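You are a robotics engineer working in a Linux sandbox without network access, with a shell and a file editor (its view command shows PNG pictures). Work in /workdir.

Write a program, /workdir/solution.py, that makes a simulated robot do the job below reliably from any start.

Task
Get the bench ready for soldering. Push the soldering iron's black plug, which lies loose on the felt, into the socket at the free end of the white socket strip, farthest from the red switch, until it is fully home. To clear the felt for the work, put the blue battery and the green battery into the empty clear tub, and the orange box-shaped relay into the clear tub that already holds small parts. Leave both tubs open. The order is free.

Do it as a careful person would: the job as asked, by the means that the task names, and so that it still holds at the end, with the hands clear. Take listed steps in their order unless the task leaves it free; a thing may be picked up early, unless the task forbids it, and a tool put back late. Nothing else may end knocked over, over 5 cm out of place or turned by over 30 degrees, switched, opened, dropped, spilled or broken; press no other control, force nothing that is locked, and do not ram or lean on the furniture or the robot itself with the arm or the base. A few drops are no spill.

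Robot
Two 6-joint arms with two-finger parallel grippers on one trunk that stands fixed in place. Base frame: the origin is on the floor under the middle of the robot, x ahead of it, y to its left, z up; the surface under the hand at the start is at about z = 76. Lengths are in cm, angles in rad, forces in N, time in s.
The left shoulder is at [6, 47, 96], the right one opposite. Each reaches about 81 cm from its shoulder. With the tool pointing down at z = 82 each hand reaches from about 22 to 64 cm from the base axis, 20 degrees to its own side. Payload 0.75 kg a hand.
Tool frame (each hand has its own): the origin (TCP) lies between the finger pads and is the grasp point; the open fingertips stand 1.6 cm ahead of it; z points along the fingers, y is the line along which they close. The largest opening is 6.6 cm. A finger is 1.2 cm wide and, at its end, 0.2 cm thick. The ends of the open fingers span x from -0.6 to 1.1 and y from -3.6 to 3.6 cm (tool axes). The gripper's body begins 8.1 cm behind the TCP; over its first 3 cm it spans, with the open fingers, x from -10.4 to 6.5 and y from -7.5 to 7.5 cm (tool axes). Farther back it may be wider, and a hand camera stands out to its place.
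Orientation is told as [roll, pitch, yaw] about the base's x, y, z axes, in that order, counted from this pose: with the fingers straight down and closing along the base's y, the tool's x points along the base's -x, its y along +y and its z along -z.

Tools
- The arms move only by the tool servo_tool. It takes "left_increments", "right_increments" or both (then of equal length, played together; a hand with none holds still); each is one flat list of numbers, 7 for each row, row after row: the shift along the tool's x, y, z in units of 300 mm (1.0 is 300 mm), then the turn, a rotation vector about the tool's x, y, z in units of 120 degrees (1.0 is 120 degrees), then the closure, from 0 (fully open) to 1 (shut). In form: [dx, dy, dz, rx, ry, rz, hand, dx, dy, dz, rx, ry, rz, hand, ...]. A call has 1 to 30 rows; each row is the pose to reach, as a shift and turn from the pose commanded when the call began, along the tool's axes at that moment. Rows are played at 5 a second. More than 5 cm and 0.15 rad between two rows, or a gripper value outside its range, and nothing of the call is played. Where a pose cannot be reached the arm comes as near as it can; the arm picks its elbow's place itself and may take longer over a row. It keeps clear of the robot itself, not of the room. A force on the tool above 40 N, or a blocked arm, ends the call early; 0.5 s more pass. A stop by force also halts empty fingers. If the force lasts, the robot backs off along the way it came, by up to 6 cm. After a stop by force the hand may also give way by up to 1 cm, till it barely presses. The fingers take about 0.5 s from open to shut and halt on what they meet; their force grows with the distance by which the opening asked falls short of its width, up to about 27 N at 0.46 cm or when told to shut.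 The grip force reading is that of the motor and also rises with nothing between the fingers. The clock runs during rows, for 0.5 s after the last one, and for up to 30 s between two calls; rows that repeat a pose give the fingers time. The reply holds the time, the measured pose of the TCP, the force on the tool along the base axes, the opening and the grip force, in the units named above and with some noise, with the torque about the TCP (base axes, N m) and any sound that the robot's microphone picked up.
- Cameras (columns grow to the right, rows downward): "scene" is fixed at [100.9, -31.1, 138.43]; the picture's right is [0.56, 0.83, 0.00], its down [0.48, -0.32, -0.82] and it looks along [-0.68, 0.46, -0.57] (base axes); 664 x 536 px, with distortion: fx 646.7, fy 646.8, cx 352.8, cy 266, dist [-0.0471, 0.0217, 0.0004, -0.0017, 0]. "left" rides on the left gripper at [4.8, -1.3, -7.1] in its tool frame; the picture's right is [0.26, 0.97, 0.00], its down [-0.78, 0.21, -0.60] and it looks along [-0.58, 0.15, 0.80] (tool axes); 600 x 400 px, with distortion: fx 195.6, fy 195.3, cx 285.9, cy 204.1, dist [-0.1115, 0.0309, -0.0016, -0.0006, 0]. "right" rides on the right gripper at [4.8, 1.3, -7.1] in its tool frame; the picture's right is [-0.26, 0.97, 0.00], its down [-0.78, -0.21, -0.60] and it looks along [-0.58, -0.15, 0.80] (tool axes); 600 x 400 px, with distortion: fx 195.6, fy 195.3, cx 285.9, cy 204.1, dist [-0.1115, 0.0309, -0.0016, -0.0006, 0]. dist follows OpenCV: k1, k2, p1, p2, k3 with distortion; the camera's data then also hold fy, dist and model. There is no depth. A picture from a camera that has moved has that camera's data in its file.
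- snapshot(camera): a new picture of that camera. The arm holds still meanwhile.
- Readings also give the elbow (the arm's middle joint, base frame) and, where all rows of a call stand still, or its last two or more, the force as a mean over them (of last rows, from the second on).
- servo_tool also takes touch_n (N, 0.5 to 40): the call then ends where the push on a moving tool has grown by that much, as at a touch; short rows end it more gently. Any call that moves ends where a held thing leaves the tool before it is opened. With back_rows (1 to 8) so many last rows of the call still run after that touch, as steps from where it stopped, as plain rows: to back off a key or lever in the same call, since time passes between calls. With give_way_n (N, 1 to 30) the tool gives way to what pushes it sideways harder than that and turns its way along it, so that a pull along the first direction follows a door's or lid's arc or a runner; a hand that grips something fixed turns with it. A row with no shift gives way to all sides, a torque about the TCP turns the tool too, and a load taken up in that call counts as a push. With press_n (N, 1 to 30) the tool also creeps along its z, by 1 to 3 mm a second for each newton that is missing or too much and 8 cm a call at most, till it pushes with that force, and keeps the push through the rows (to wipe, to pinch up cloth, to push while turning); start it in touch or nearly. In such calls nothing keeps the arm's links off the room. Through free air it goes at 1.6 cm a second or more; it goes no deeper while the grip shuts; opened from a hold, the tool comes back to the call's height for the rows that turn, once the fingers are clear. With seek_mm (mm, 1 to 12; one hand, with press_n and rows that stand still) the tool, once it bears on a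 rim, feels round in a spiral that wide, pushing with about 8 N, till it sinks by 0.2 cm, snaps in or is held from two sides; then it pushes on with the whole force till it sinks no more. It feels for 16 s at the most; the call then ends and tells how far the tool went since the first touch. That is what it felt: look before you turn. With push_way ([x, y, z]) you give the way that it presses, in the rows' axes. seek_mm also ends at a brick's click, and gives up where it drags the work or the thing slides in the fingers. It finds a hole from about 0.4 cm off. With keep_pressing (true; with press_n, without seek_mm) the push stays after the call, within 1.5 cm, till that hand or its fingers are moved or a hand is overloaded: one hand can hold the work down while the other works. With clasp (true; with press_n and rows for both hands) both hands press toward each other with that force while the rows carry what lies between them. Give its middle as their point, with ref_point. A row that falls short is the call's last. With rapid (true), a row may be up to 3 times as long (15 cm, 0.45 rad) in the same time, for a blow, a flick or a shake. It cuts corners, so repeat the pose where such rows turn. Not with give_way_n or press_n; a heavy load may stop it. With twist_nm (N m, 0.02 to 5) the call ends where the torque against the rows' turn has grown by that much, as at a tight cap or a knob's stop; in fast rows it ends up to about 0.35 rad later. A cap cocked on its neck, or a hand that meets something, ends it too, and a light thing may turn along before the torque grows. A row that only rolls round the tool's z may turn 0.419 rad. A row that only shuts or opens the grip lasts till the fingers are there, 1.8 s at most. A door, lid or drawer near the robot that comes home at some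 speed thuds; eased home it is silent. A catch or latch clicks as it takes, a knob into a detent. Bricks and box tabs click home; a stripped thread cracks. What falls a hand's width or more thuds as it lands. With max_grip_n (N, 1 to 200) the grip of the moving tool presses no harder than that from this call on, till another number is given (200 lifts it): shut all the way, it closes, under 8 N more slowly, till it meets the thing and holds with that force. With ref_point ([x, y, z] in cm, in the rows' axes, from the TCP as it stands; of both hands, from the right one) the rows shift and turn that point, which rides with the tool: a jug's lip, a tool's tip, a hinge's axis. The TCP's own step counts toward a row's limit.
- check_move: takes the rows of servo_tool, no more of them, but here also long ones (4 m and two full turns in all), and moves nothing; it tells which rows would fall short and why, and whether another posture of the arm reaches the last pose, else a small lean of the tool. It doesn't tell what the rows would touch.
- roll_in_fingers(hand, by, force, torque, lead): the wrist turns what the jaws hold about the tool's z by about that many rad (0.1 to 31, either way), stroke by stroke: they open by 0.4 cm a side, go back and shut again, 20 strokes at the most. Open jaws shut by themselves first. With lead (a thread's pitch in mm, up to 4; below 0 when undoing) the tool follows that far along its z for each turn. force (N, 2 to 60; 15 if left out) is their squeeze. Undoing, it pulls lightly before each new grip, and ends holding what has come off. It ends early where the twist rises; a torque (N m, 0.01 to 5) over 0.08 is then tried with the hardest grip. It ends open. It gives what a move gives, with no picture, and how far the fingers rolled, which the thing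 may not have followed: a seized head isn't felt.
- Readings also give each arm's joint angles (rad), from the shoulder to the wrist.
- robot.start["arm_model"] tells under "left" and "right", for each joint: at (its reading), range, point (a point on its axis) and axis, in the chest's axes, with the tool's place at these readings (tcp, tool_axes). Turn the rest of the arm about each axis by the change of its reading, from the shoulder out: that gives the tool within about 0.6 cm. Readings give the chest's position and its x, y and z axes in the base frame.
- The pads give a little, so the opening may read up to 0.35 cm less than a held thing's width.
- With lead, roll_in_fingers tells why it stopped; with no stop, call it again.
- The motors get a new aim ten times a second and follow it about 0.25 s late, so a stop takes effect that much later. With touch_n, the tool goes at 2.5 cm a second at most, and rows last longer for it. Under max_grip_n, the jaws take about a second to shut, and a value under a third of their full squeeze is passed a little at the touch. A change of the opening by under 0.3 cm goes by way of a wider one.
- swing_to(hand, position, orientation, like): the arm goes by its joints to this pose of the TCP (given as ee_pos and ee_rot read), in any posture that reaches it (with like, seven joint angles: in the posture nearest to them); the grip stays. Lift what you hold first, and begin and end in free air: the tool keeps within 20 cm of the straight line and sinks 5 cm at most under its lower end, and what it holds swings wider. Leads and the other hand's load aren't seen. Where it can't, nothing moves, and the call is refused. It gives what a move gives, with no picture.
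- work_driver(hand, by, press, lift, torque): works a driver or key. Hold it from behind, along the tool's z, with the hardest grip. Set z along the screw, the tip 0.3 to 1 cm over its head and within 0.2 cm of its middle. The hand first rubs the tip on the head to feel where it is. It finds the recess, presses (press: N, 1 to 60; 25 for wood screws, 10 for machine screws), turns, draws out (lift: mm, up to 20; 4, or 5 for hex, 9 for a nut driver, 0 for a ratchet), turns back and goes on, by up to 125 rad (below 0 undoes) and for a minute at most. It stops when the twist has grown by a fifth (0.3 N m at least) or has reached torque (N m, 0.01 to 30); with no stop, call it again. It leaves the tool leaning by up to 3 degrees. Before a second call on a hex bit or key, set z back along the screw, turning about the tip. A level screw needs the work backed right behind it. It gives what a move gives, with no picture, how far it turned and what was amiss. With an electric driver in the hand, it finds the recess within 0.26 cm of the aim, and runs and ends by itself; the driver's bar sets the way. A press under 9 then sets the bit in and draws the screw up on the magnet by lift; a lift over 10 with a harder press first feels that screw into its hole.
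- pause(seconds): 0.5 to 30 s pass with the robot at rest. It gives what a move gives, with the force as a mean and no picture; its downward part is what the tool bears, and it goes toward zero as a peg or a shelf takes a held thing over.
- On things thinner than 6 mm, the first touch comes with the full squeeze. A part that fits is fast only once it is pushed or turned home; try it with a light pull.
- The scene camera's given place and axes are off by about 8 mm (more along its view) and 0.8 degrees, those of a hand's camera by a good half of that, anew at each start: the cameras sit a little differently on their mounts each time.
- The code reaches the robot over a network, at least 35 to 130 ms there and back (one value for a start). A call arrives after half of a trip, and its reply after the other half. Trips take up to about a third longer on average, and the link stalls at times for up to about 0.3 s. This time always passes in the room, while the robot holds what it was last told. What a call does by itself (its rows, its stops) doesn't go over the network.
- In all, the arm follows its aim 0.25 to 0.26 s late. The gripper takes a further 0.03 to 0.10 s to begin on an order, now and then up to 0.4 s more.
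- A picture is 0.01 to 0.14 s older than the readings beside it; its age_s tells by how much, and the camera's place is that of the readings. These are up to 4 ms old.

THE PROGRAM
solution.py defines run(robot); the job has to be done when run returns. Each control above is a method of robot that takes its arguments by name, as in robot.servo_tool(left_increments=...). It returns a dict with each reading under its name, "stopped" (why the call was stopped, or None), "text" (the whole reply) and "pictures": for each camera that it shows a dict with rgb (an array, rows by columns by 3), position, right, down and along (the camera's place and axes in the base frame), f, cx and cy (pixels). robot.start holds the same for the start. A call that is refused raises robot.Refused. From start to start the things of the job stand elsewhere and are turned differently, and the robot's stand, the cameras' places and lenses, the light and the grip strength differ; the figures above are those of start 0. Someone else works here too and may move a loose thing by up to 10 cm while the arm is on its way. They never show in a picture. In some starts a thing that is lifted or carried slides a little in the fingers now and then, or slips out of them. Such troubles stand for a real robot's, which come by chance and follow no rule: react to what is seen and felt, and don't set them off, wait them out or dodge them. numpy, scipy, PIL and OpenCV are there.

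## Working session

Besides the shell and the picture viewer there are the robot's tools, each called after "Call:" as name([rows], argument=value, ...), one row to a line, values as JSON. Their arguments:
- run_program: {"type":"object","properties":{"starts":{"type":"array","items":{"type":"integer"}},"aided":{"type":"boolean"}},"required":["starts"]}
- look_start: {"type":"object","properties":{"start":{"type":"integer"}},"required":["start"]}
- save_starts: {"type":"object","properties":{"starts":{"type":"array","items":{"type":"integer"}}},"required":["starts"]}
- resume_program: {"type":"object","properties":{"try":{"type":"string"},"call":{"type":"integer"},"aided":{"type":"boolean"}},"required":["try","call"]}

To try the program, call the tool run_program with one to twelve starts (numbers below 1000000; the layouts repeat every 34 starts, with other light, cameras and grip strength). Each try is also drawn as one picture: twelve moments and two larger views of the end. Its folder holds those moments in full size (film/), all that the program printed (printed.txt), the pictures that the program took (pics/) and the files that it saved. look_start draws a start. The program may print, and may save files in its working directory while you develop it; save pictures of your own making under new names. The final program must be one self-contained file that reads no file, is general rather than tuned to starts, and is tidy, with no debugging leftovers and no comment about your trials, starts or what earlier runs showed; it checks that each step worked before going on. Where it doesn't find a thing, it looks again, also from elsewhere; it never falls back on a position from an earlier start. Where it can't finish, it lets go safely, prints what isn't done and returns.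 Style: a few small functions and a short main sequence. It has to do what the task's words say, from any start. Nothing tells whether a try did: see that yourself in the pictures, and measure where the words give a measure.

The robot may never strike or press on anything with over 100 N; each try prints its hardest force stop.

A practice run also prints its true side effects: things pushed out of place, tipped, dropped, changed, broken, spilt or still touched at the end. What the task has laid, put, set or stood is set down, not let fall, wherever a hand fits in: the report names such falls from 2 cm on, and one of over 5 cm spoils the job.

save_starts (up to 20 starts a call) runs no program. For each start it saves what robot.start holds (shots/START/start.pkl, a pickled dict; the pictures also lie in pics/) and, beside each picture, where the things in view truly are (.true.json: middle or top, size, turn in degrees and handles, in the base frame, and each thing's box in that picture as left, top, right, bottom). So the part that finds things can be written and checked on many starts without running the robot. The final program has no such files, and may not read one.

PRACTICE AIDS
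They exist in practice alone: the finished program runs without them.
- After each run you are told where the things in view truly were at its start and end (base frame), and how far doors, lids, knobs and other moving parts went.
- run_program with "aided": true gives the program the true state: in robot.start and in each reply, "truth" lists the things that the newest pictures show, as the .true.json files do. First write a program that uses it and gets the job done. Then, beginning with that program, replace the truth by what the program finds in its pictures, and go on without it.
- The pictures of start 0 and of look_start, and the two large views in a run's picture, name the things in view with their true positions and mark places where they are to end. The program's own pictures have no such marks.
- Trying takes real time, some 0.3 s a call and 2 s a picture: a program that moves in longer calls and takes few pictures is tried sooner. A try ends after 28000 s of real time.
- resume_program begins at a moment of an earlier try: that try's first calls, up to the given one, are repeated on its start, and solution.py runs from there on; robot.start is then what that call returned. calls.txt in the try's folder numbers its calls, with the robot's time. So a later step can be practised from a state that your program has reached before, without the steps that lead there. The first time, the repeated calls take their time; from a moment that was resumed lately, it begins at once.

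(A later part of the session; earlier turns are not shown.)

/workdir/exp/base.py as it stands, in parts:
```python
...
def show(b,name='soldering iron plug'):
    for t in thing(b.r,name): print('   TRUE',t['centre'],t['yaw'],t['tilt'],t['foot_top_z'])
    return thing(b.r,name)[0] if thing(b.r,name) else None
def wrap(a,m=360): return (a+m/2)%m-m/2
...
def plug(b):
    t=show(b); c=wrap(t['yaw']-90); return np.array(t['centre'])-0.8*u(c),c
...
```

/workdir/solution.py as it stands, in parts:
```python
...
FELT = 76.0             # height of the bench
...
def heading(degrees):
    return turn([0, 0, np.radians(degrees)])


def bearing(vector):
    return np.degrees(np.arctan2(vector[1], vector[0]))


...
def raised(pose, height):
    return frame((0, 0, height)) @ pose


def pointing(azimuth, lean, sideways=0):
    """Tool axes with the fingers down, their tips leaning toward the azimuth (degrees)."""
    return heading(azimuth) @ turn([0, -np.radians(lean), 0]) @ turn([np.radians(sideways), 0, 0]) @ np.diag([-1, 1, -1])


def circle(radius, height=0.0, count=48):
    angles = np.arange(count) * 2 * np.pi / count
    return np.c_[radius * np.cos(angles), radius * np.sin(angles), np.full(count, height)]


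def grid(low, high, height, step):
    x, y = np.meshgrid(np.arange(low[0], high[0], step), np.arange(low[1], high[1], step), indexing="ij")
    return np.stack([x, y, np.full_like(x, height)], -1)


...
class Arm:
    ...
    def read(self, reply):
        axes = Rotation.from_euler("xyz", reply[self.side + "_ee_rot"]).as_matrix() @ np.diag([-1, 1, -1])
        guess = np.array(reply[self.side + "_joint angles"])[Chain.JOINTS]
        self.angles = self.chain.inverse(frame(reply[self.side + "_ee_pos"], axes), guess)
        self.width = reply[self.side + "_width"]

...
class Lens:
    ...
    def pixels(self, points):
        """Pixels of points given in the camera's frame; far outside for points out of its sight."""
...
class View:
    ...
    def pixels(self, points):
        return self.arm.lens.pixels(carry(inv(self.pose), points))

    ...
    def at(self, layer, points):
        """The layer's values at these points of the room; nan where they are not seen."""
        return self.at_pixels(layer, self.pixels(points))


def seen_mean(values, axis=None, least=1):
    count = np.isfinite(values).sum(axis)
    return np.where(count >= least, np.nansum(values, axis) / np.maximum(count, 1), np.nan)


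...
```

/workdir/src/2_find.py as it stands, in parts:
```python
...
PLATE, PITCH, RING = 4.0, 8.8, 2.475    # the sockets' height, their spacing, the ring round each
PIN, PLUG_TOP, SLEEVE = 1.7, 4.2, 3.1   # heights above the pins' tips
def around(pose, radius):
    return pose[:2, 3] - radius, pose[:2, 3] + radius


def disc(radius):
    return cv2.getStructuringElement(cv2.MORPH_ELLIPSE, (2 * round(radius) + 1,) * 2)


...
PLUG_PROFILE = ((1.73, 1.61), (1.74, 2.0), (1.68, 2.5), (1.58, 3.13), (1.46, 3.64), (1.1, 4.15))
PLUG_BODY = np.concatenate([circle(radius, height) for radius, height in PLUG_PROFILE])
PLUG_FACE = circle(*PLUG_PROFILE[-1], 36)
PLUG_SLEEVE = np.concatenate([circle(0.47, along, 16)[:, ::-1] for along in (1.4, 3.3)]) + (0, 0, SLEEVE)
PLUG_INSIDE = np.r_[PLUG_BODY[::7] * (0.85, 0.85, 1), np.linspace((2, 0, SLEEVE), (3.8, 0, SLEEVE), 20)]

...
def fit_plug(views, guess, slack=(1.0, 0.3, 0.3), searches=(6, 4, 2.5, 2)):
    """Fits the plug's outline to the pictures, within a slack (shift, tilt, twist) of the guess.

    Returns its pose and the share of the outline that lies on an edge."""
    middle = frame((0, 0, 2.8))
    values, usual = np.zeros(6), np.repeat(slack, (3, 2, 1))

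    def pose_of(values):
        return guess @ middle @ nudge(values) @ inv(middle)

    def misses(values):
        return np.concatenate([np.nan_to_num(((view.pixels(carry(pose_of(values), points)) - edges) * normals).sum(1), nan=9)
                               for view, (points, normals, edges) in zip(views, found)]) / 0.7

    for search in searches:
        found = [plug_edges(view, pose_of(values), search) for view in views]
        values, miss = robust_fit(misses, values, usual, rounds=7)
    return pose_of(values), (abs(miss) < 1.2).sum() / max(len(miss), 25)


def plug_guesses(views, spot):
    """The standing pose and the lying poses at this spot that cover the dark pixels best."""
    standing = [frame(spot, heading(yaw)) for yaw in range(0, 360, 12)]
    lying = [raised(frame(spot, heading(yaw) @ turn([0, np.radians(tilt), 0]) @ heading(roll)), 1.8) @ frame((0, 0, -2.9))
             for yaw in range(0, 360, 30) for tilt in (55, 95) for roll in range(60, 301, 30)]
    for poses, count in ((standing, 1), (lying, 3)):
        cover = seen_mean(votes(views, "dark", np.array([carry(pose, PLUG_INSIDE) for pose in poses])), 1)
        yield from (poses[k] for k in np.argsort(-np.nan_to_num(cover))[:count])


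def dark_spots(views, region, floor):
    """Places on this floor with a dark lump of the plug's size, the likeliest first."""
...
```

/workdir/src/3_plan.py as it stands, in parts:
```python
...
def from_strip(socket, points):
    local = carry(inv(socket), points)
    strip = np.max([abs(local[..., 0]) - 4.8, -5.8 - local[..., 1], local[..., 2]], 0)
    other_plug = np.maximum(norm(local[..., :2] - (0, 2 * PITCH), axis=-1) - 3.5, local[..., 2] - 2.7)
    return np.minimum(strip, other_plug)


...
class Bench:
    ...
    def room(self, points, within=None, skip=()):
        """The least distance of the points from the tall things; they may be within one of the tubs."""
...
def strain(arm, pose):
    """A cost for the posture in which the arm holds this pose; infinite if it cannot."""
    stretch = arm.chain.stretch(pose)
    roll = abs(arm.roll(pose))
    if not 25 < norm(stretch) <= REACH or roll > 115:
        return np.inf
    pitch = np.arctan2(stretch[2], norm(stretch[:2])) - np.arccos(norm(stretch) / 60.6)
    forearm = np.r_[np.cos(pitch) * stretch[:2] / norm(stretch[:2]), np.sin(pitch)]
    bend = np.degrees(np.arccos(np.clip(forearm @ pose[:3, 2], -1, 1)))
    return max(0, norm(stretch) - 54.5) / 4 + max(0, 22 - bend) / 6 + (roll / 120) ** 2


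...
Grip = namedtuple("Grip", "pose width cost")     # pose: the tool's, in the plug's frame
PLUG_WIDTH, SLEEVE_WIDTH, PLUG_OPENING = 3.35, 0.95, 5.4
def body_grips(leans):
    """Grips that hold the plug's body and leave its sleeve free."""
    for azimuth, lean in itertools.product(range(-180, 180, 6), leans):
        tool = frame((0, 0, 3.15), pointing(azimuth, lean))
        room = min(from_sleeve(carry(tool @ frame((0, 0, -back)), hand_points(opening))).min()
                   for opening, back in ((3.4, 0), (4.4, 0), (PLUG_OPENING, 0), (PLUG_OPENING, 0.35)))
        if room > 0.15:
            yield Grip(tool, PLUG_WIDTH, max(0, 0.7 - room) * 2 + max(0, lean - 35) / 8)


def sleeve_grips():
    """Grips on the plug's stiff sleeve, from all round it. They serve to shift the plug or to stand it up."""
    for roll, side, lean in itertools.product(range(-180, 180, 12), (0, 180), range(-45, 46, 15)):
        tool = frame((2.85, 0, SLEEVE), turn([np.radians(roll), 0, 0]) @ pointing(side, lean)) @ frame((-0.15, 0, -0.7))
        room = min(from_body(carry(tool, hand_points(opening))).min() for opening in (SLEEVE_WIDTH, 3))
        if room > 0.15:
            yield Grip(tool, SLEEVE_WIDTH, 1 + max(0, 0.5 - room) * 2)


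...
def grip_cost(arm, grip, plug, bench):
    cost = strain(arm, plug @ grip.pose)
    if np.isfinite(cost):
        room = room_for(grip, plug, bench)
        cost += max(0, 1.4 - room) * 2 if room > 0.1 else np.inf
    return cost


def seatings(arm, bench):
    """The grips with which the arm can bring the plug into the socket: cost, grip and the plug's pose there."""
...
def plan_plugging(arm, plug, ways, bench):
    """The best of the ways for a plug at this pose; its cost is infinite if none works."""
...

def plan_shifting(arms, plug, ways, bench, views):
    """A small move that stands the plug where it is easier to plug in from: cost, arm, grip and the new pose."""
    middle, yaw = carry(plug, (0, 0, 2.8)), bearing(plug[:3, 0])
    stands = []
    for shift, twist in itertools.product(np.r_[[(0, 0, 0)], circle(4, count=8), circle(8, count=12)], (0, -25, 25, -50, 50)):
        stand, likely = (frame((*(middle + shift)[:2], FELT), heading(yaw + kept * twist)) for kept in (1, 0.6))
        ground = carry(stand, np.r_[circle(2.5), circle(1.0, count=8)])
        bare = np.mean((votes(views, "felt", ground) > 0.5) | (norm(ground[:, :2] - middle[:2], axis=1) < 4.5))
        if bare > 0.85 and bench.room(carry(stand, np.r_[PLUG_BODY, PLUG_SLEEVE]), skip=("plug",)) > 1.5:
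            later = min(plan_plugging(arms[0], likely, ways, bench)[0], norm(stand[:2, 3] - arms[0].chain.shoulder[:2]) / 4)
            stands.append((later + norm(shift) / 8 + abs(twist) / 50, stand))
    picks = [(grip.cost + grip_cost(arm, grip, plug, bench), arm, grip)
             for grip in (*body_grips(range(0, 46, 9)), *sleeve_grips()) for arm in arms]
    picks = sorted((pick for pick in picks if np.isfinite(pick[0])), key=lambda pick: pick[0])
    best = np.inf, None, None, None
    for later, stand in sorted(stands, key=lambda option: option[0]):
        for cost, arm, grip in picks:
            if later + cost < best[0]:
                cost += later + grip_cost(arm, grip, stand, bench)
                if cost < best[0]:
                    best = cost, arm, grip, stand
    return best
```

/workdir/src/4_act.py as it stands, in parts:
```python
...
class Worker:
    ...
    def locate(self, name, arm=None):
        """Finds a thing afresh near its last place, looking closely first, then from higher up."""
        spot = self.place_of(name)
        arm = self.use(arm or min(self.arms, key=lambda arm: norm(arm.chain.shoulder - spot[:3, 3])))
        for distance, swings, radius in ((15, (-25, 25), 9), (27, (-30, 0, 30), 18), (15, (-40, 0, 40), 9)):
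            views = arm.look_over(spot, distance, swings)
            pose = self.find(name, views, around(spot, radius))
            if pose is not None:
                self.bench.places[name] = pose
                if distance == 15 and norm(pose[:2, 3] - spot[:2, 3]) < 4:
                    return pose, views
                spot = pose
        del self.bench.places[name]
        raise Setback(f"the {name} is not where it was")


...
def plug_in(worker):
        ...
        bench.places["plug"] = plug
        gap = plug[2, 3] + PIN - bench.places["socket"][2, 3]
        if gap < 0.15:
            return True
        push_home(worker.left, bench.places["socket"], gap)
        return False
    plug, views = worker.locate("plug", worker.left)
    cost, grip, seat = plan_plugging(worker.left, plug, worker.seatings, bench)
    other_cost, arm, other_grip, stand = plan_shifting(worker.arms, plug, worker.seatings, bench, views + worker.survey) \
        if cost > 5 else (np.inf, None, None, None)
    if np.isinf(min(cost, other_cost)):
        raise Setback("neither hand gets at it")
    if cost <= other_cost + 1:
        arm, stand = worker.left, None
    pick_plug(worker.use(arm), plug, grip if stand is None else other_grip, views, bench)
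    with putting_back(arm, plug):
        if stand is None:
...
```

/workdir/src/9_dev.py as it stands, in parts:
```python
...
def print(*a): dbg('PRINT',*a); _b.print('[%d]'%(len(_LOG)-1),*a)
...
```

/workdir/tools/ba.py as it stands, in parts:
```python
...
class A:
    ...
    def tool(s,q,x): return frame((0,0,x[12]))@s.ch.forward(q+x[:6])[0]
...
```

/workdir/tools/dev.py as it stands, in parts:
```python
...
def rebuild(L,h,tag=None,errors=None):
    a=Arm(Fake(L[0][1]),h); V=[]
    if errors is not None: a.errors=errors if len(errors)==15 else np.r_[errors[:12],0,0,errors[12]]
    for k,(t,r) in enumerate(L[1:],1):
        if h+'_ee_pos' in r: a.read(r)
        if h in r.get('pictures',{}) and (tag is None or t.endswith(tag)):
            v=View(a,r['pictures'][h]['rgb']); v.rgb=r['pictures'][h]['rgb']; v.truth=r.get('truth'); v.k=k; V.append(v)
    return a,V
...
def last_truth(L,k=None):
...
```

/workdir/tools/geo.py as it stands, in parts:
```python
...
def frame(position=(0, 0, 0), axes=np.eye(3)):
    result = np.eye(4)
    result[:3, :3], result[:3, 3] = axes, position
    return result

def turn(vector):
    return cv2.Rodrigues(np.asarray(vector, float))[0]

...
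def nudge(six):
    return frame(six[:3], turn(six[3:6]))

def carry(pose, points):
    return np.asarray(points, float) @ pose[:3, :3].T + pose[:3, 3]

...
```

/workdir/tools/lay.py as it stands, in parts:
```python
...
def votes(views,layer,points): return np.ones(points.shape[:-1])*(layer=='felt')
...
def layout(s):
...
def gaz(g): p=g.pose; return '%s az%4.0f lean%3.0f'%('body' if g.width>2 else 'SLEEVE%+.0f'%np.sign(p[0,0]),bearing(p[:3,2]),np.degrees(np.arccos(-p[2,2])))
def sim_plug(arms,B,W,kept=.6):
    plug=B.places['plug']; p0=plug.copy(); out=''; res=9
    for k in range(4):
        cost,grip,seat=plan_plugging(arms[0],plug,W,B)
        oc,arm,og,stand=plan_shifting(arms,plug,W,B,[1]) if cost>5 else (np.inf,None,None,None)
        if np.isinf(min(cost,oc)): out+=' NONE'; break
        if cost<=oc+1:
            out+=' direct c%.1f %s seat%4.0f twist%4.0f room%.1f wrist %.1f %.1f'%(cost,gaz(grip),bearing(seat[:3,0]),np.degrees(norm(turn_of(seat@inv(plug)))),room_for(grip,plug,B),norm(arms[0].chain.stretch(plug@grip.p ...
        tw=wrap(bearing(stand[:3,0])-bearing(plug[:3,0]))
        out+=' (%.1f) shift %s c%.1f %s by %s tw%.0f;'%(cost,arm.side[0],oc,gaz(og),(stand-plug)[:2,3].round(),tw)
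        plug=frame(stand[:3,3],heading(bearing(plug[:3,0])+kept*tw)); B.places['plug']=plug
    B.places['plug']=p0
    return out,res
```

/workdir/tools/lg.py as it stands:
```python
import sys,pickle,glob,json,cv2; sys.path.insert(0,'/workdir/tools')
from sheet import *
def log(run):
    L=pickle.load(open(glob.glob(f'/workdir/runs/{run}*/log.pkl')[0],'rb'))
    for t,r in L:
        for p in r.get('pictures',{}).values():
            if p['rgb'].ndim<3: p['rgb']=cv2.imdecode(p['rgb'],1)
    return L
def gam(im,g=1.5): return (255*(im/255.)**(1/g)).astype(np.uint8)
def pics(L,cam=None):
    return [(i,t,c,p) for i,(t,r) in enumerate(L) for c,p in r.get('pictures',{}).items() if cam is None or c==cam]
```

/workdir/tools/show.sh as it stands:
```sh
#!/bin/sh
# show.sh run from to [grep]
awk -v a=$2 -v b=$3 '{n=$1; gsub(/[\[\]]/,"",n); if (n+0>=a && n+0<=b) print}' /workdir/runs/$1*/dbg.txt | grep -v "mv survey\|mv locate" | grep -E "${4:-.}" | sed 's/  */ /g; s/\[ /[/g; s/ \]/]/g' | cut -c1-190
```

View /workdir/view/a.png

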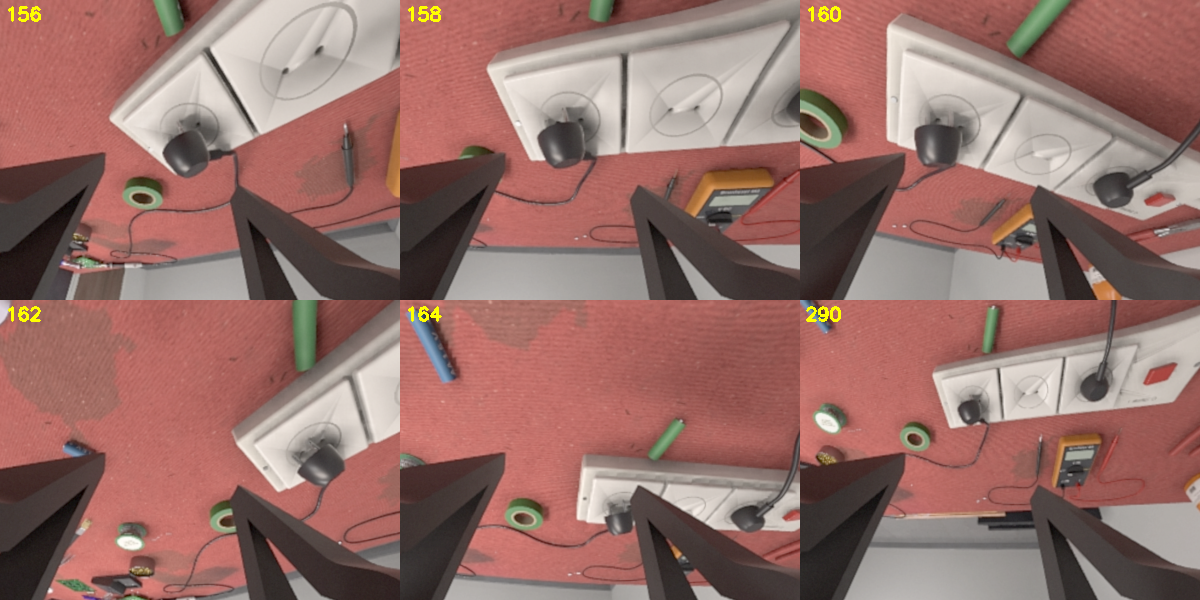

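```bash
cd /workdir
python - <<'E'
s=open('src/2_find.py').read()
a=s.index('def plug_guesses')
s=s[:a]+'''def dark_spots(views, region):
    """The middles of dark lumps of the plug's size, the likeliest first."""
    step, core, near, wide = 0.2, disc(7), disc(14), disc(19)
    points = np.array([grid(*region, FELT + height, step) for height in np.arange(1.8, 7.5, 0.8)])
    ring = wide - np.pad(near, 5)
    kernel = np.pad(core, 12) / core.sum() - 1.5 * ring / ring.sum()
    score = np.array([cv2.filter2D(np.nan_to_num(votes(views, "dark", level)), -1, kernel) for level in points])
    peaks = (score == ndimage.maximum_filter(score, (15, 21, 21), mode="constant")) & (score > 0.3)
    peaks[:, [0, -1]] = peaks[:, :, [0, -1]] = False
    return points[peaks][np.argsort(-score[peaks])]


def plug_guesses(views, spot, pitches, rolls):
    """Poses at this spot, pitched and rolled about the sleeve, in which the sleeve lies best on dark pixels."""
    for pitch in pitches:
        poses = [frame(spot, heading(yaw) @ turn([0, np.radians(pitch), 0])) for yaw in range(0, 360, 10)]
        cover = seen_mean(votes(views, "dark", np.array([carry(pose @ inv(PLUG_MIDDLE), PLUG_INSIDE) for pose in poses])), 1)
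        pose = poses[np.argmax(ndimage.gaussian_filter1d(np.nan_to_num(cover), 1, mode="wrap"))]
        yield from (pose @ nudge([0, 0, 0, np.radians(roll), 0, 0]) @ inv(PLUG_MIDDLE) for roll in rolls)


def best_plug(views, guesses):
    """The plug's pose fitted from the best of the guesses, and how much it looks like the plug."""
    fits = [fit_plug(views, guess) for guess in guesses]
    scores = [share * np.nan_to_num(seen_mean(votes(views, "dark", carry(pose, PLUG_INSIDE)))) - 0.03 * (1 - pose[2, 2])
              for pose, share in fits]
    return fits[np.argmax(scores)][0], max(scores)


def find_plug(views, region, socket):
    """The loose plug's pose, standing or fallen over; None if nothing has its outline."""
    other_plug = carry(socket, (0, 2 * PITCH, 1))
    spots = [spot for spot in dark_spots(views, region) if norm(spot - other_plug) > 3.5][:4]
    best, most = None, 0.4
    for (pitches, rolls), spot in itertools.product((((0,), (0,)), ((-70, -35, 0, 35), range(-135, 181, 45))), spots):
        nearest = sorted(views, key=lambda view: norm(view.pose[:3, 3] - spot) + 99 * np.isnan(view.at("dark", [spot])[0]))[:4]
        pose, score = best_plug(nearest, plug_guesses(nearest, spot, pitches, rolls))
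        if score > most:
            best, most = pose, score
        if most > 0.68:
            break
    return best
'''
s=s.replace('''    middle = frame((0, 0, 2.8))
    values, usual = np.zeros(6), np.repeat(slack, (3, 2, 1))
''','''    values, usual = np.zeros(6), np.repeat(slack, (3, 2, 1))
''').replace("return guess @ middle @ nudge(values) @ inv(middle)","return guess @ PLUG_MIDDLE @ nudge(values) @ inv(PLUG_MIDDLE)")
s=s.replace("PLUG_BODY = np","PLUG_MIDDLE = frame((0, 0, 2.8))\nPLUG_BODY = np",1)
open('src/2_find.py','w').write(s)
E
cat > tools/fp.py <<'E'
"""test find_plug on logged locate views:  fp.py run:from:to ..."""
exec(open('/workdir/tools/dev.py').read())
def groups(V,L):
    G=[]
    for v in V:
        if G and v.k-G[-1][-1].k<=3 and L[v.k][0]==L[G[-1][-1].k][0] and len(G[-1])<3 and not (len(G[-1])==2 and abs(v.tool[2,3]-G[-1][-1].tool[2,3])>5): G[-1].append(v)
        else: G.append([v])
    return [g for g in G if len(g)>1]
_b=best_plug; SC=[]
def best_plug(*a): r=_b(*a); SC.append(round(r[1],2)); return r
def cases(spec):
    run,a,b=(spec.split(':')+['0','9999'])[:3]; L=log(run); arm,V=rebuild(L[:int(b)],'left',('locate','plug_in_socket'),L[0][1]['errors_left'])
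    for g in groups([v for v in V if v.k>=int(a)],L):
        T=last_truth(L,g[-1].k+1); t=T['soldering iron plug']
        if all(np.isnan(v.at('dark',np.array([t['centre']]))[0]) for v in g) or norm(g[0].tool[:2,3]-t['centre'][:2])>22: continue
        yield run,g,t,frame(T['socket']['centre'][:2]+[80])
if __name__=='__main__' and len(sys.argv)>1:
  for spec in sys.argv[1:]:
    seen=set()
    for run,g,t,sock in cases(spec):
        key=(tuple(t['centre']),L_:=len(g),round(g[0].tool[2,3]/3))
        if key in seen: continue
        seen.add(key); SC.clear(); t0=time.time(); p=find_plug(g,around(frame(t['centre']),9),sock)
        print(run[4:],g[0].k,len(g),'true',t['centre'],'%4.0f %3.0f'%(wrap(t['yaw']-90),t.get('tilt',0)),'| '+('None' if p is None else 'd%s %4.0f %3.0f'%((carry(p,(.8,0,2.1))-t['centre']).round(1),bearing(p[:3,0]),np.degrees(np.arccos(p[2,2])))),SC,'%.0fs'%(time.time()-t0))
E
(python tools/fp.py 018_start89:60:325 018_start86:60:160 > /tmp/o1 & python tools/fp.py 018_start100:60:200 018_start72:60:120 018_start79:60:120 > /tmp/o2; wait); cat /tmp/o1 /tmp/o2 | sed 's/np.float64(\([^)]*\))/\1/g' | cut -c1-150
```

```text
start89 62 2 true [58.5, 8.2, 78.1]   61   2 | d[-0.3 -0.4 -0.1]   61   1 [0.79] 0s
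start89 94 3 true [56.6, 9.5, 78.3]   50   8 | d[-0.3 -0.3  0.1]   50   9 [0.87] 0s
start89 100 2 true [56.6, 9.5, 78.3]   50   8 | d[-0.4 -0.4 -0.1]   49   8 [0.58, 0.58] 2s
start89 129 3 true [54.1, 11.6, 78.2]   40   8 | d[-0.3 -0.3  0.1]   39   8 [0.86] 0s
start89 135 2 true [54.1, 11.6, 78.2]   40   8 | d[-0.3 -0.3  0.1]   38   7 [0.73] 0s
start89 156 3 true [65.8, 18.7, 81.4]   28  33 | d[-1.6 -0.5  0.9]  162  34 [0.27, 0.73] 2s
start89 162 2 true [65.8, 18.7, 81.4]   28  33 | d[-0.3 -0.4  0.2]   30  33 [0.37, 0.62] 1s
start89 166 3 true [65.8, 18.7, 81.4]   28  33 | d[-1.4 -1.2  1.7]  173 117 [0.32, 0.52] 2s
start89 284 2 true [65.8, 18.7, 81.4]   28  33 | d[-1.6 -0.6  0.8]  165  37 [0.15, 0.65] 2s
start89 288 3 true [65.8, 18.7, 81.4]   28  33 | d[-0.5  0.1  1.3]   46 145 [0.23, 0.63] 2s
start89 294 3 true [65.8, 18.7, 81.4]   28  33 | d[-0.3 -0.5  0. ]   25  37 [0.59, 0.65] 2s
start89 317 3 true [65.8, 18.7, 81.4]   28  33 | d[-0.3 -0.5  0.1]   29  34 [0.3, 0.7] 2s
start86 62 2 true [58.6, 6.3, 77.9] -113  13 | d[ 0.1 -0.1 -0.1] -112  13 [0.67, 0.1, 0.67, 0.12] 3s
start86 92 3 true [51.9, 6.7, 78.2]  -88  21 | d[0.2 1.5 0.2]   86  21 [0.83] 0s
start86 98 2 true [51.9, 6.7, 78.2]  -88  21 | d[ 0.2 -0.2 -0.1]  -91  21 [0.87] 0s
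start86 118 3 true [50.9, 1.3, 78.1]  -81  13 | d[-0.4 -0.4 -0.1] -116  14 [0.95] 0s
start86 124 2 true [50.9, 1.3, 78.1]  -81  13 | d[ 0.2 -0.1 -0.1]  -83  14 [0.73] 0s
start86 128 3 true [50.9, 1.3, 78.1]  -81  13 | d[ 0.2 -0.2 -0.1]  -83  13 [0.67, 0.67] 2s
start100 62 2 true [60.0, 10.3, 77.9] -111  12 | d[-0.8  0.8 -0.2] -110  11 [0.74] 0s
start100 94 3 true [60.1, 10.1, 77.9] -107  12 | d[-0.7  0.8 -0.2] -106  12 [0.74] 0s
start100 100 2 true [60.1, 10.1, 77.9] -107  12 | d[-0.7  0.8 -0.2] -107  11 [0.61, 0.61] 1s
start100 131 3 true [60.2, 9.7, 78.2] -108  48 | d[-0.8  0.8 -0.2]  -95  52 [0.19, 0.62] 2s
start100 137 2 true [60.2, 9.7, 78.2] -108  48 | d[-0.8  0.8 -0.2] -102  52 [0.29, 0.72] 1s
start100 141 3 true [60.2, 9.7, 78.2] -108  48 | d[-0.8  0.8 -0.1] -105  54 [0.27, 0.59] 2s
start100 178 3 true [53.1, 9.4, 77.9] -101  11 | d[-0.8  0.9  0. ] -100  11 [0.76] 0s
start100 184 2 true [53.1, 9.4, 77.9] -101  11 | d[-0.8  0.8 -0.1] -100  10 [0.75] 0s
start72 62 2 true [57.8, 10.9, 78.1]  -72   0 | d[-0.8 -0.7  0. ]  -73   1 [0.78] 0s
start72 93 3 true [55.9, 13.5, 78.1]  -70   2 | d[-0.8 -0.6  0.1]  -71   2 [0.53, 0.53] 3s
start72 99 2 true [55.9, 13.5, 78.1]  -70   2 | d[-0.8 -0.7 -0. ]  -71   1 [0.76] 0s
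start79 62 2 true [51.7, -1.0, 78.1]   77   1 | d[-0.3 -0.4 -0.1]   76   1 [0.73] 0s
start79 94 3 true [46.0, 2.9, 78.1]   44   0 | d[-0.6  0.1  0.3]   72   1 [0.8] 0s
start79 100 2 true [46.0, 2.9, 78.1]   44   0 | d[-0.3 -0.4 -0. ]   43   1 [0.82] 0s
```

```bash
cd /workdir && python - <<'E'
s=open('src/2_find.py').read()
a=s.index('def plug_guesses'); b=s.index('def find_plug')
s=s[:a]+'''def sleeve_shows(views, poses):
    """For each pose of the plug: how far its sleeve, where the body does not hide it, lies on dark pixels (-1 to 1)."""
    points = np.array([carry(pose, np.r_[PLUG_MIDDLE[None, :3, 3], SLEEVE_AXIS]) for pose in poses])
    total = 0
    for view in views:
        rays = points - view.pose[:3, 3]
        free = norm(np.cross(rays[:, :1], rays[:, 1:]), axis=-1) > 1.8 * norm(rays[:, 1:], axis=-1)
        total += np.mean(np.nan_to_num(2 * view.at("dark", points[:, 1:]) - 1) * free, 1)
    return total / len(views)


def best_twist(views, pose, middle=np.eye(4)):
    """The pose, turned about the z of the given frame until the sleeve shows best."""
    poses = [middle @ frame(axes=heading(yaw)) @ inv(middle) @ pose for yaw in range(0, 360, 8)]
    return poses[np.argmax(ndimage.gaussian_filter1d(sleeve_shows(views, poses), 1, mode="wrap"))]


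def plug_guesses(views, spot, pitches, rolls):
    for pitch in pitches:
        pose = best_twist(views, frame(spot, turn([0, np.radians(pitch), 0])) @ inv(PLUG_MIDDLE), frame(spot))
        yield from (pose @ PLUG_MIDDLE @ nudge([0, 0, 0, np.radians(roll), 0, 0]) @ inv(PLUG_MIDDLE) for roll in rolls)


def best_plug(views, guesses):
    """The plug's pose fitted from the best of the guesses, and how much it looks like the plug."""
    poses, shares = zip(*(fit_plug(views, guess) for guess in guesses))
    dark = seen_mean(votes(views, "dark", np.array([carry(pose, PLUG_BODY[::7] * (0.85, 0.85, 1)) for pose in poses])), 1)
    scores = shares * np.nan_to_num(dark) + 0.3 * sleeve_shows(views, poses) - 0.05 * (1 - np.array(poses)[:, 2, 2])
    return poses[np.argmax(scores)], max(scores)


'''+s[b:]
s=s.replace("PLUG_INSIDE = np.r_[PLUG_BODY[::7] * (0.85, 0.85, 1), np.linspace((2, 0, SLEEVE), (3.8, 0, SLEEVE), 20)]","SLEEVE_AXIS = np.linspace((2, 0, SLEEVE), (3.8, 0, SLEEVE), 12)")
s=s.replace('''        pose, score = best_plug(nearest, plug_guesses(nearest, spot, pitches, rolls))
''','''        pose, score = best_plug(nearest, plug_guesses(nearest, spot, pitches, rolls))
        pose, score = best_plug(nearest, [pose, best_twist(nearest, pose, pose)])
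''').replace("if most > 0.68:","if most > 0.8:").replace("best, most = None, 0.4\n    for (pitches","best, most = None, 0.5\n    for (pitches").replace("def best_twist(views, pose, middle=np.eye(4)):","def best_twist(views, pose, middle):")
open('src/2_find.py','w').write(s)
E
sed -i 's/SC,.%.0fs.%/SC[1::2],"%.0fs"%/' tools/fp.py
(python tools/fp.py 018_start89:60:325 018_start86:60:160 > /tmp/o1 & python tools/fp.py 018_start100:60:200 018_start72:60:120 018_start79:60:120 > /tmp/o2; wait); cat /tmp/o1 /tmp/o2 | sed 's/np.float64(\([^)]*\))/\1/g; s/true \[[^]]*\]//' | cut -c1-150
```

```text
start89 62 2    61   2 | d[-0.3 -0.4 -0.1]   61   1 [1.07] 0s
start89 94 3    50   8 | d[-0.3 -0.3  0.1]   50   9 [1.03] 0s
start89 100 2    50   8 | d[-0.4 -0.4 -0.1]   49   8 [0.78, 0.78] 2s
start89 129 3    40   8 | d[-0.3 -0.3  0.1]   39   8 [0.97] 0s
start89 135 2    40   8 | d[-0.3 -0.3  0.1]   38   7 [0.98] 0s
start89 156 3    28  33 | d[-0.3 -0.4  0.1]   31  33 [0.72, 0.82] 2s
start89 162 2    28  33 | d[-1.9 -0.9  1.4] -178  49 [0.22, 0.6] 2s
start89 166 3    28  33 | d[-1.8 -1.2  2.2]  179 122 [0.42, 0.64] 2s
start89 284 2    28  33 | d[-0.3 -0.6 -0.1]   23  37 [0.7, 0.66] 2s
start89 288 3    28  33 | d[-1.4 -0.9  0.4] -118 100 [0.31, 0.65] 2s
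start89 294 3    28  33 | d[-0.3 -0.4  0.1]   31  35 [0.68, 0.72] 2s
start89 317 3    28  33 | d[-0.3 -0.4  0.1]   34  33 [0.79, 0.81] 2s
start86 62 2  -113  13 | d[ 0.1 -0.1 -0.1] -112  13 [0.88] 0s
start86 92 3   -88  21 | d[0.3 1.3 0.1]   80  21 [0.9] 0s
start86 98 2   -88  21 | d[ 0.2 -0.2 -0.1]  -91  21 [1.14] 0s
start86 118 3   -81  13 | d[-0.1  1.2  0.2]   96  14 [0.96] 0s
start86 124 2   -81  13 | d[ 0.2 -0.1 -0.1]  -83  14 [0.92] 0s
start86 128 3   -81  13 | d[ 0.2 -0.2 -0.1]  -83  13 [0.87] 0s
start100 62 2  -111  12 | d[-0.8  0.8 -0.2] -110  11 [0.98] 0s
start100 94 3  -107  12 | d[-0.7  2.3  0.1]  106  12 [0.88] 0s
start100 100 2  -107  12 | d[-0.7  0.8 -0.1] -107  11 [0.81] 0s
start100 131 3  -108  48 | d[-0.8  0.8 -0.2]  -97  48 [0.31, 0.82] 3s
start100 137 2  -108  48 | d[-0.8  0.8 -0.2] -103  53 [0.31, 0.93] 2s
start100 141 3  -108  48 | d[-0.8  0.8 -0.2] -103  52 [0.2, 0.73] 2s
start100 178 3  -101  11 | d[-0.6  2.4  0.3]   82  11 [0.92] 0s
start100 184 2  -101  11 | d[-0.8  0.8 -0.1] -100  11 [0.95] 0s
start72 62 2   -72   0 | d[-0.8 -0.7  0. ]  -73   1 [1.02] 0s
start72 93 3   -70   2 | d[-0.8 -0.6  0.1]  -71   2 [0.53, 0.53] 4s
start72 99 2   -70   2 | d[-0.8 -0.7 -0. ]  -71   1 [0.98] 0s
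start79 62 2    77   1 | d[-0.3 -0.4 -0.1]   76   1 [0.95] 0s
start79 94 3    44   0 | d[-0.6  0.   0.3]   73   1 [0.73, 0.78] 2s
start79 100 2    44   0 | d[-0.3 -0.4 -0. ]   44   1 [1.12] 0s
```

```bash
cd /workdir && python - <<'E'
s=open('src/3_plan.py').read()
def sub(a,b):
    global s
    assert s.count(a)==1,(s.count(a),a); s=s.replace(a,b)
sub("roll > 115","roll > 135")
sub('''"""Grips on the plug's stiff sleeve, from all round it. They serve to shift the plug or to stand it up."""
    for roll, side, lean in itertools.product(range(-180, 180, 12), (0, 180), range(-45, 46, 15)):
        tool = frame((2.85, 0, SLEEVE), turn([np.radians(roll), 0, 0]) @ pointing(side, lean)) @ frame((-0.15, 0, -0.7))''',
'''"""Grips on the plug's stiff sleeve, with the body in the camera's sight. They serve to shift it or to stand it up."""
    for roll, lean in itertools.product(range(-180, 180, 12), range(-45, 46, 15)):
        tool = frame((2.85, 0, SLEEVE), turn([np.radians(roll), 0, 0]) @ pointing(0, lean)) @ frame((-0.15, 0, -0.7))''')
sub("yield Grip(tool, PLUG_WIDTH, max(0, 0.7 - room) * 2 + max(0, lean - 35) / 8)","yield Grip(tool, PLUG_WIDTH, max(0, 0.7 - room) * 2 + np.clip(lean - 35, 0, 24) / 8)")
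a=s.index('def plan_shifting')
s=s[:a]+'''def places_to_stand(arm, plug, ways, bench, views):
    """Poses on bare felt near the plug, the best first, each with the cost of going there and of plugging in from there."""
    middle, yaw = (plug @ PLUG_MIDDLE)[:3, 3], bearing(plug[:3, 0])
    shifts = np.concatenate([circle(radius, count=count) for radius, count in ((0, 1), (4, 8), (8, 12), (12, 16))])
    stands = []
    for shift, twist in itertools.product(shifts, (0, -25, 25, -50, 50)):
        stand, likely = (frame((*(middle + moved * shift)[:2], FELT), heading(yaw + turned * twist))
                         for moved, turned in ((1, 1), (0.85, 0.5)))       # the cord pulls it part of the way back
        ground = carry(stand, np.r_[circle(2.5), circle(1.0, count=8)])
        bare = np.mean((votes(views, "felt", ground) > 0.5) | (norm(ground[:, :2] - middle[:2], axis=1) < 4.5))
        if bare > 0.85 and bench.room(carry(stand, np.r_[PLUG_BODY, PLUG_SLEEVE]), skip=("plug",)) > 1.5:
            later = min(plan_plugging(arm, likely, ways, bench)[0], norm(stand[:2, 3] - arm.chain.shoulder[:2]) / 4)
            stands.append((later + norm(shift) / 7 + abs(twist) / 50, stand))
    return sorted(stands, key=lambda option: option[0])


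def eased(stand, grip):
    """The standing pose, tipped as far as needed to keep the hand from lying flat, and the angle of that."""
    along = (stand @ grip.pose)[:3, 2]
    axis, excess = np.cross(along, (0, 0, -1)), max(0, np.arccos(np.clip(-along[2], -1, 1)) - np.radians(55))
    return frame(stand[:3, 3], turn(axis / (norm(axis) + 1e-9) * excess) @ stand[:3, :3]), np.degrees(excess)


def plan_shifting(arms, plug, ways, bench, views):
    """A small move that stands the plug where it is easier to plug in from: cost, arm, grip and the new pose."""
    picks = [(grip.cost + grip_cost(arm, grip, plug, bench), arm, grip)
             for grip in (*body_grips(range(0, 100, 9)), *sleeve_grips()) for arm in arms]
    picks = sorted((pick for pick in picks if np.isfinite(pick[0])), key=lambda pick: pick[0])
    best = np.inf, None, None, None
    for (later, stand), (cost, arm, grip) in itertools.product(places_to_stand(arms[0], plug, ways, bench, views), picks):
        stand, excess = eased(stand, grip)
        cost += later + excess / 4
        if cost < best[0]:
            cost += grip_cost(arm, grip, stand, bench)
            if cost < best[0]:
                best = cost, arm, grip, stand
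    return best
'''
open('src/3_plan.py','w').write(s)
s=open('src/4_act.py').read()
sub("((15, (-25, 25), 9), (27, (-30, 0, 30), 18), (15, (-40, 0, 40), 9))","((15, (-28, 0, 28), 9), (27, (-30, 0, 30), 20), (15, (-40, 0, 40), 9))")
sub('''    other_cost, arm''','''    cost += 10 * (plug[2, 2] < 0.9 or plug[2, 3] > FELT + 2)      # a fallen plug is better stood up first
    other_cost, arm''')
open('src/4_act.py','w').write(s)
s=open('tools/lay.py').read()
sub("def sim_plug(arms,B,W,kept=.6):","def sim_plug(arms,B,W,kept=.5):")
sub("        oc,arm,og,stand=plan","        cost+=10*(plug[2,2]<.9 or plug[2,3]>78)\n        oc,arm,og,stand=plan")
sub("tw%.0f;'%(cost,arm.side[0],oc,gaz(og),(stand-plug)[:2,3].round(),tw)","tw%.0f ex%.0f roll%.0f;'%(cost,arm.side[0],oc,gaz(og),(stand-plug)[:2,3].round(),tw,np.degrees(np.arccos(min(1,stand[2,2]))),arm.roll(plug@og.pose))")
sub("plug=frame(stand[:3,3],","plug=frame((*(.85*stand+.15*plug)[:2,3],76),")
open('tools/lay.py','w').write(s)
E
cat > /tmp/a.py <<'E'
exec(open('/workdir/tools/lay.py').read())
for s in range(int(sys.argv[1]),34,2):
    arms,B=layout(s); t=time.time(); W=seatings(arms[0],B)
    o,c=sim_plug(arms,B,W); p=B.places['plug']
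    print('%2d'%s,p[:2,3].round(),'%4.0f'%bearing(p[:3,0]),o.split(' seat')[0],'%.0fs'%(time.time()-t))
E
(python /tmp/a.py 0 > /tmp/o1 &  python /tmp/a.py 1 > /tmp/o2; wait); sort -n /tmp/o1 /tmp/o2 | grep -E "shift|NONE"
cat > /tmp/b.py <<'E'
exec(open('/workdir/tools/lay.py').read())
rng=np.random.default_rng(int(sys.argv[1])); n=0; res=[]
while n<30:
    s=rng.integers(34); arms,B=layout(s); W=seatings(arms[0],B); p0=B.places['plug']; sock=B.places['socket']
    f=rng.uniform(0,1.1); xy=p0[:2,3]*(1-f)+sock[:2,3]*f+rng.normal(0,2,2); tilt=rng.choice([10,35,45,60,90,100])
    R=heading(rng.uniform(0,360))@turn([0,np.radians(tilt),0])@heading(rng.uniform(0,360))
    if R[2,0]<-.7: continue
    pose=frame((*xy,0),R)@inv(PLUG_MIDDLE); pts=carry(pose,np.r_[PLUG_BODY,PLUG_SLEEVE,[(0,.95,0),(0,-.95,0)]])
    on=from_strip(sock,np.r_[xy,78])<-.5; pose=raised(pose,(80 if on else 76)-pts[:,2].min())
    if B.room(carry(pose,PLUG_BODY),skip=('plug',))<-0.01: continue
    B.places['plug']=pose; t=time.time(); o,c=sim_plug(arms,B,W); n+=1; res.append(c)
    if c>=2 or 'ex0' not in o: print(s,xy.round(),'strip' if on else '','tilt',tilt,'z',R[:,2].round(1),'x',R[:,0].round(1),o.split('direct')[0][:110],'%.0fs'%(time.time()-t))
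print(np.sum(np.array(res)>=9),'of',n)
E
(python /tmp/b.py 0 > /tmp/o1 &  python /tmp/b.py 1 > /tmp/o2; wait); cat /tmp/o1 /tmp/o2 | sed 's/  */ /g' | grep -E "NONE|of"
```

```text
 8 [54. -4.]   50  (inf) shift r c4.2 body az   6 lean 27 by [-11.   5.] tw-50 ex0 roll16; direct c1.0 body az -24 lean 36 2s
10 [48. -2.] -143  (inf) shift r c3.4 body az-168 lean 27 by [-4.  0.] tw-50 ex0 roll2; direct c1.6 body az 162 lean 36 2s
11 [52. -2.]   76  (inf) shift r c5.3 body az -24 lean 27 by [-7.  4.] tw25 ex0 roll8; direct c3.4 body az 168 lean 39 2s
18 [59.  7.] -113  (inf) shift l c6.8 SLEEVE-1 az  90 lean 36 by [-8.  0.] tw25 ex0 roll-70; direct c3.0 body az   6 lean 36 2s
20 [59.  6.] -152  (inf) shift l c5.8 SLEEVE-1 az  90 lean 36 by [-7.  4.] tw0 ex0 roll-117; direct c1.1 body az 168 lean 36 2s
21 [58.  8.]   61  (inf) shift l c4.7 SLEEVE-1 az -90 lean 36 by [-3.  3.] tw-50 ex0 roll97; direct c0.8 body az -24 lean 36 2s
32 [60. 11.] -111  (inf) shift l c6.3 SLEEVE-1 az  90 lean 36 by [-8.  0.] tw25 ex0 roll-72; direct c2.8 body az   0 lean 36 2s
28 [56. 7.] tilt 90 z [-0.9 0.5 0. ] x [0.5 0.9 0.1] NONE 1s
30 [52. 3.] tilt 100 z [-0.6 0.8 -0.2] x [-0.4 -0.1 0.9] NONE 2s
29 [61. 9.] strip tilt 100 z [ 0.8 -0.6 -0.2] x [ 0.6 0.8 -0.1] NONE 1s
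15 [60. 10.] tilt 35 z [ 0.6 -0.1 0.8] x [-0.4 0.8 0.4] NONE 2s
3 [60. 11.] tilt 10 z [ 0.2 -0.1 1. ] x [ 0.9 0.4 -0.1] NONE 2s
9 [65. 17.] strip tilt 90 z [ 0.6 -0.8 0. ] x [ 0.8 0.6 -0. ] NONE 1s
25 [61. 15.] strip tilt 60 z [0.3 0.8 0.5] x [ 0.9 -0.1 -0.3] NONE 2s
28 [57. 11.] tilt 90 z [0.9 0.4 0. ] x [ 0.3 -0.8 -0.5] NONE 1s
31 [57. 15.] tilt 45 z [0.5 0.5 0.7] x [ 0.6 -0.8 0.2] NONE 2s
9 of 30
32 [64. 20.] strip tilt 90 z [ 0.1 -1. 0. ] x [ 1. 0.1 -0.2] NONE 1s
29 [57. 8.] tilt 90 z [-0.7 0.7 0. ] x [-0.6 -0.6 0.4] NONE 1s
30 [61. 16.] strip tilt 100 z [-0.9 -0.3 -0.2] x [ 0.3 -0.9 -0.3] NONE 2s
25 [55. 5.] tilt 100 z [-0. 1. -0.2] x [ 1. 0. -0.1] NONE 2s
2 [56. 5.] tilt 100 z [ 0.7 0.7 -0.2] x [ 0.7 -0.7 0.1] NONE 1s
25 [57. 3.] tilt 35 z [-0.4 -0.4 0.8] x [-0.5 -0.7 -0.6] NONE 2s
6 of 30
```

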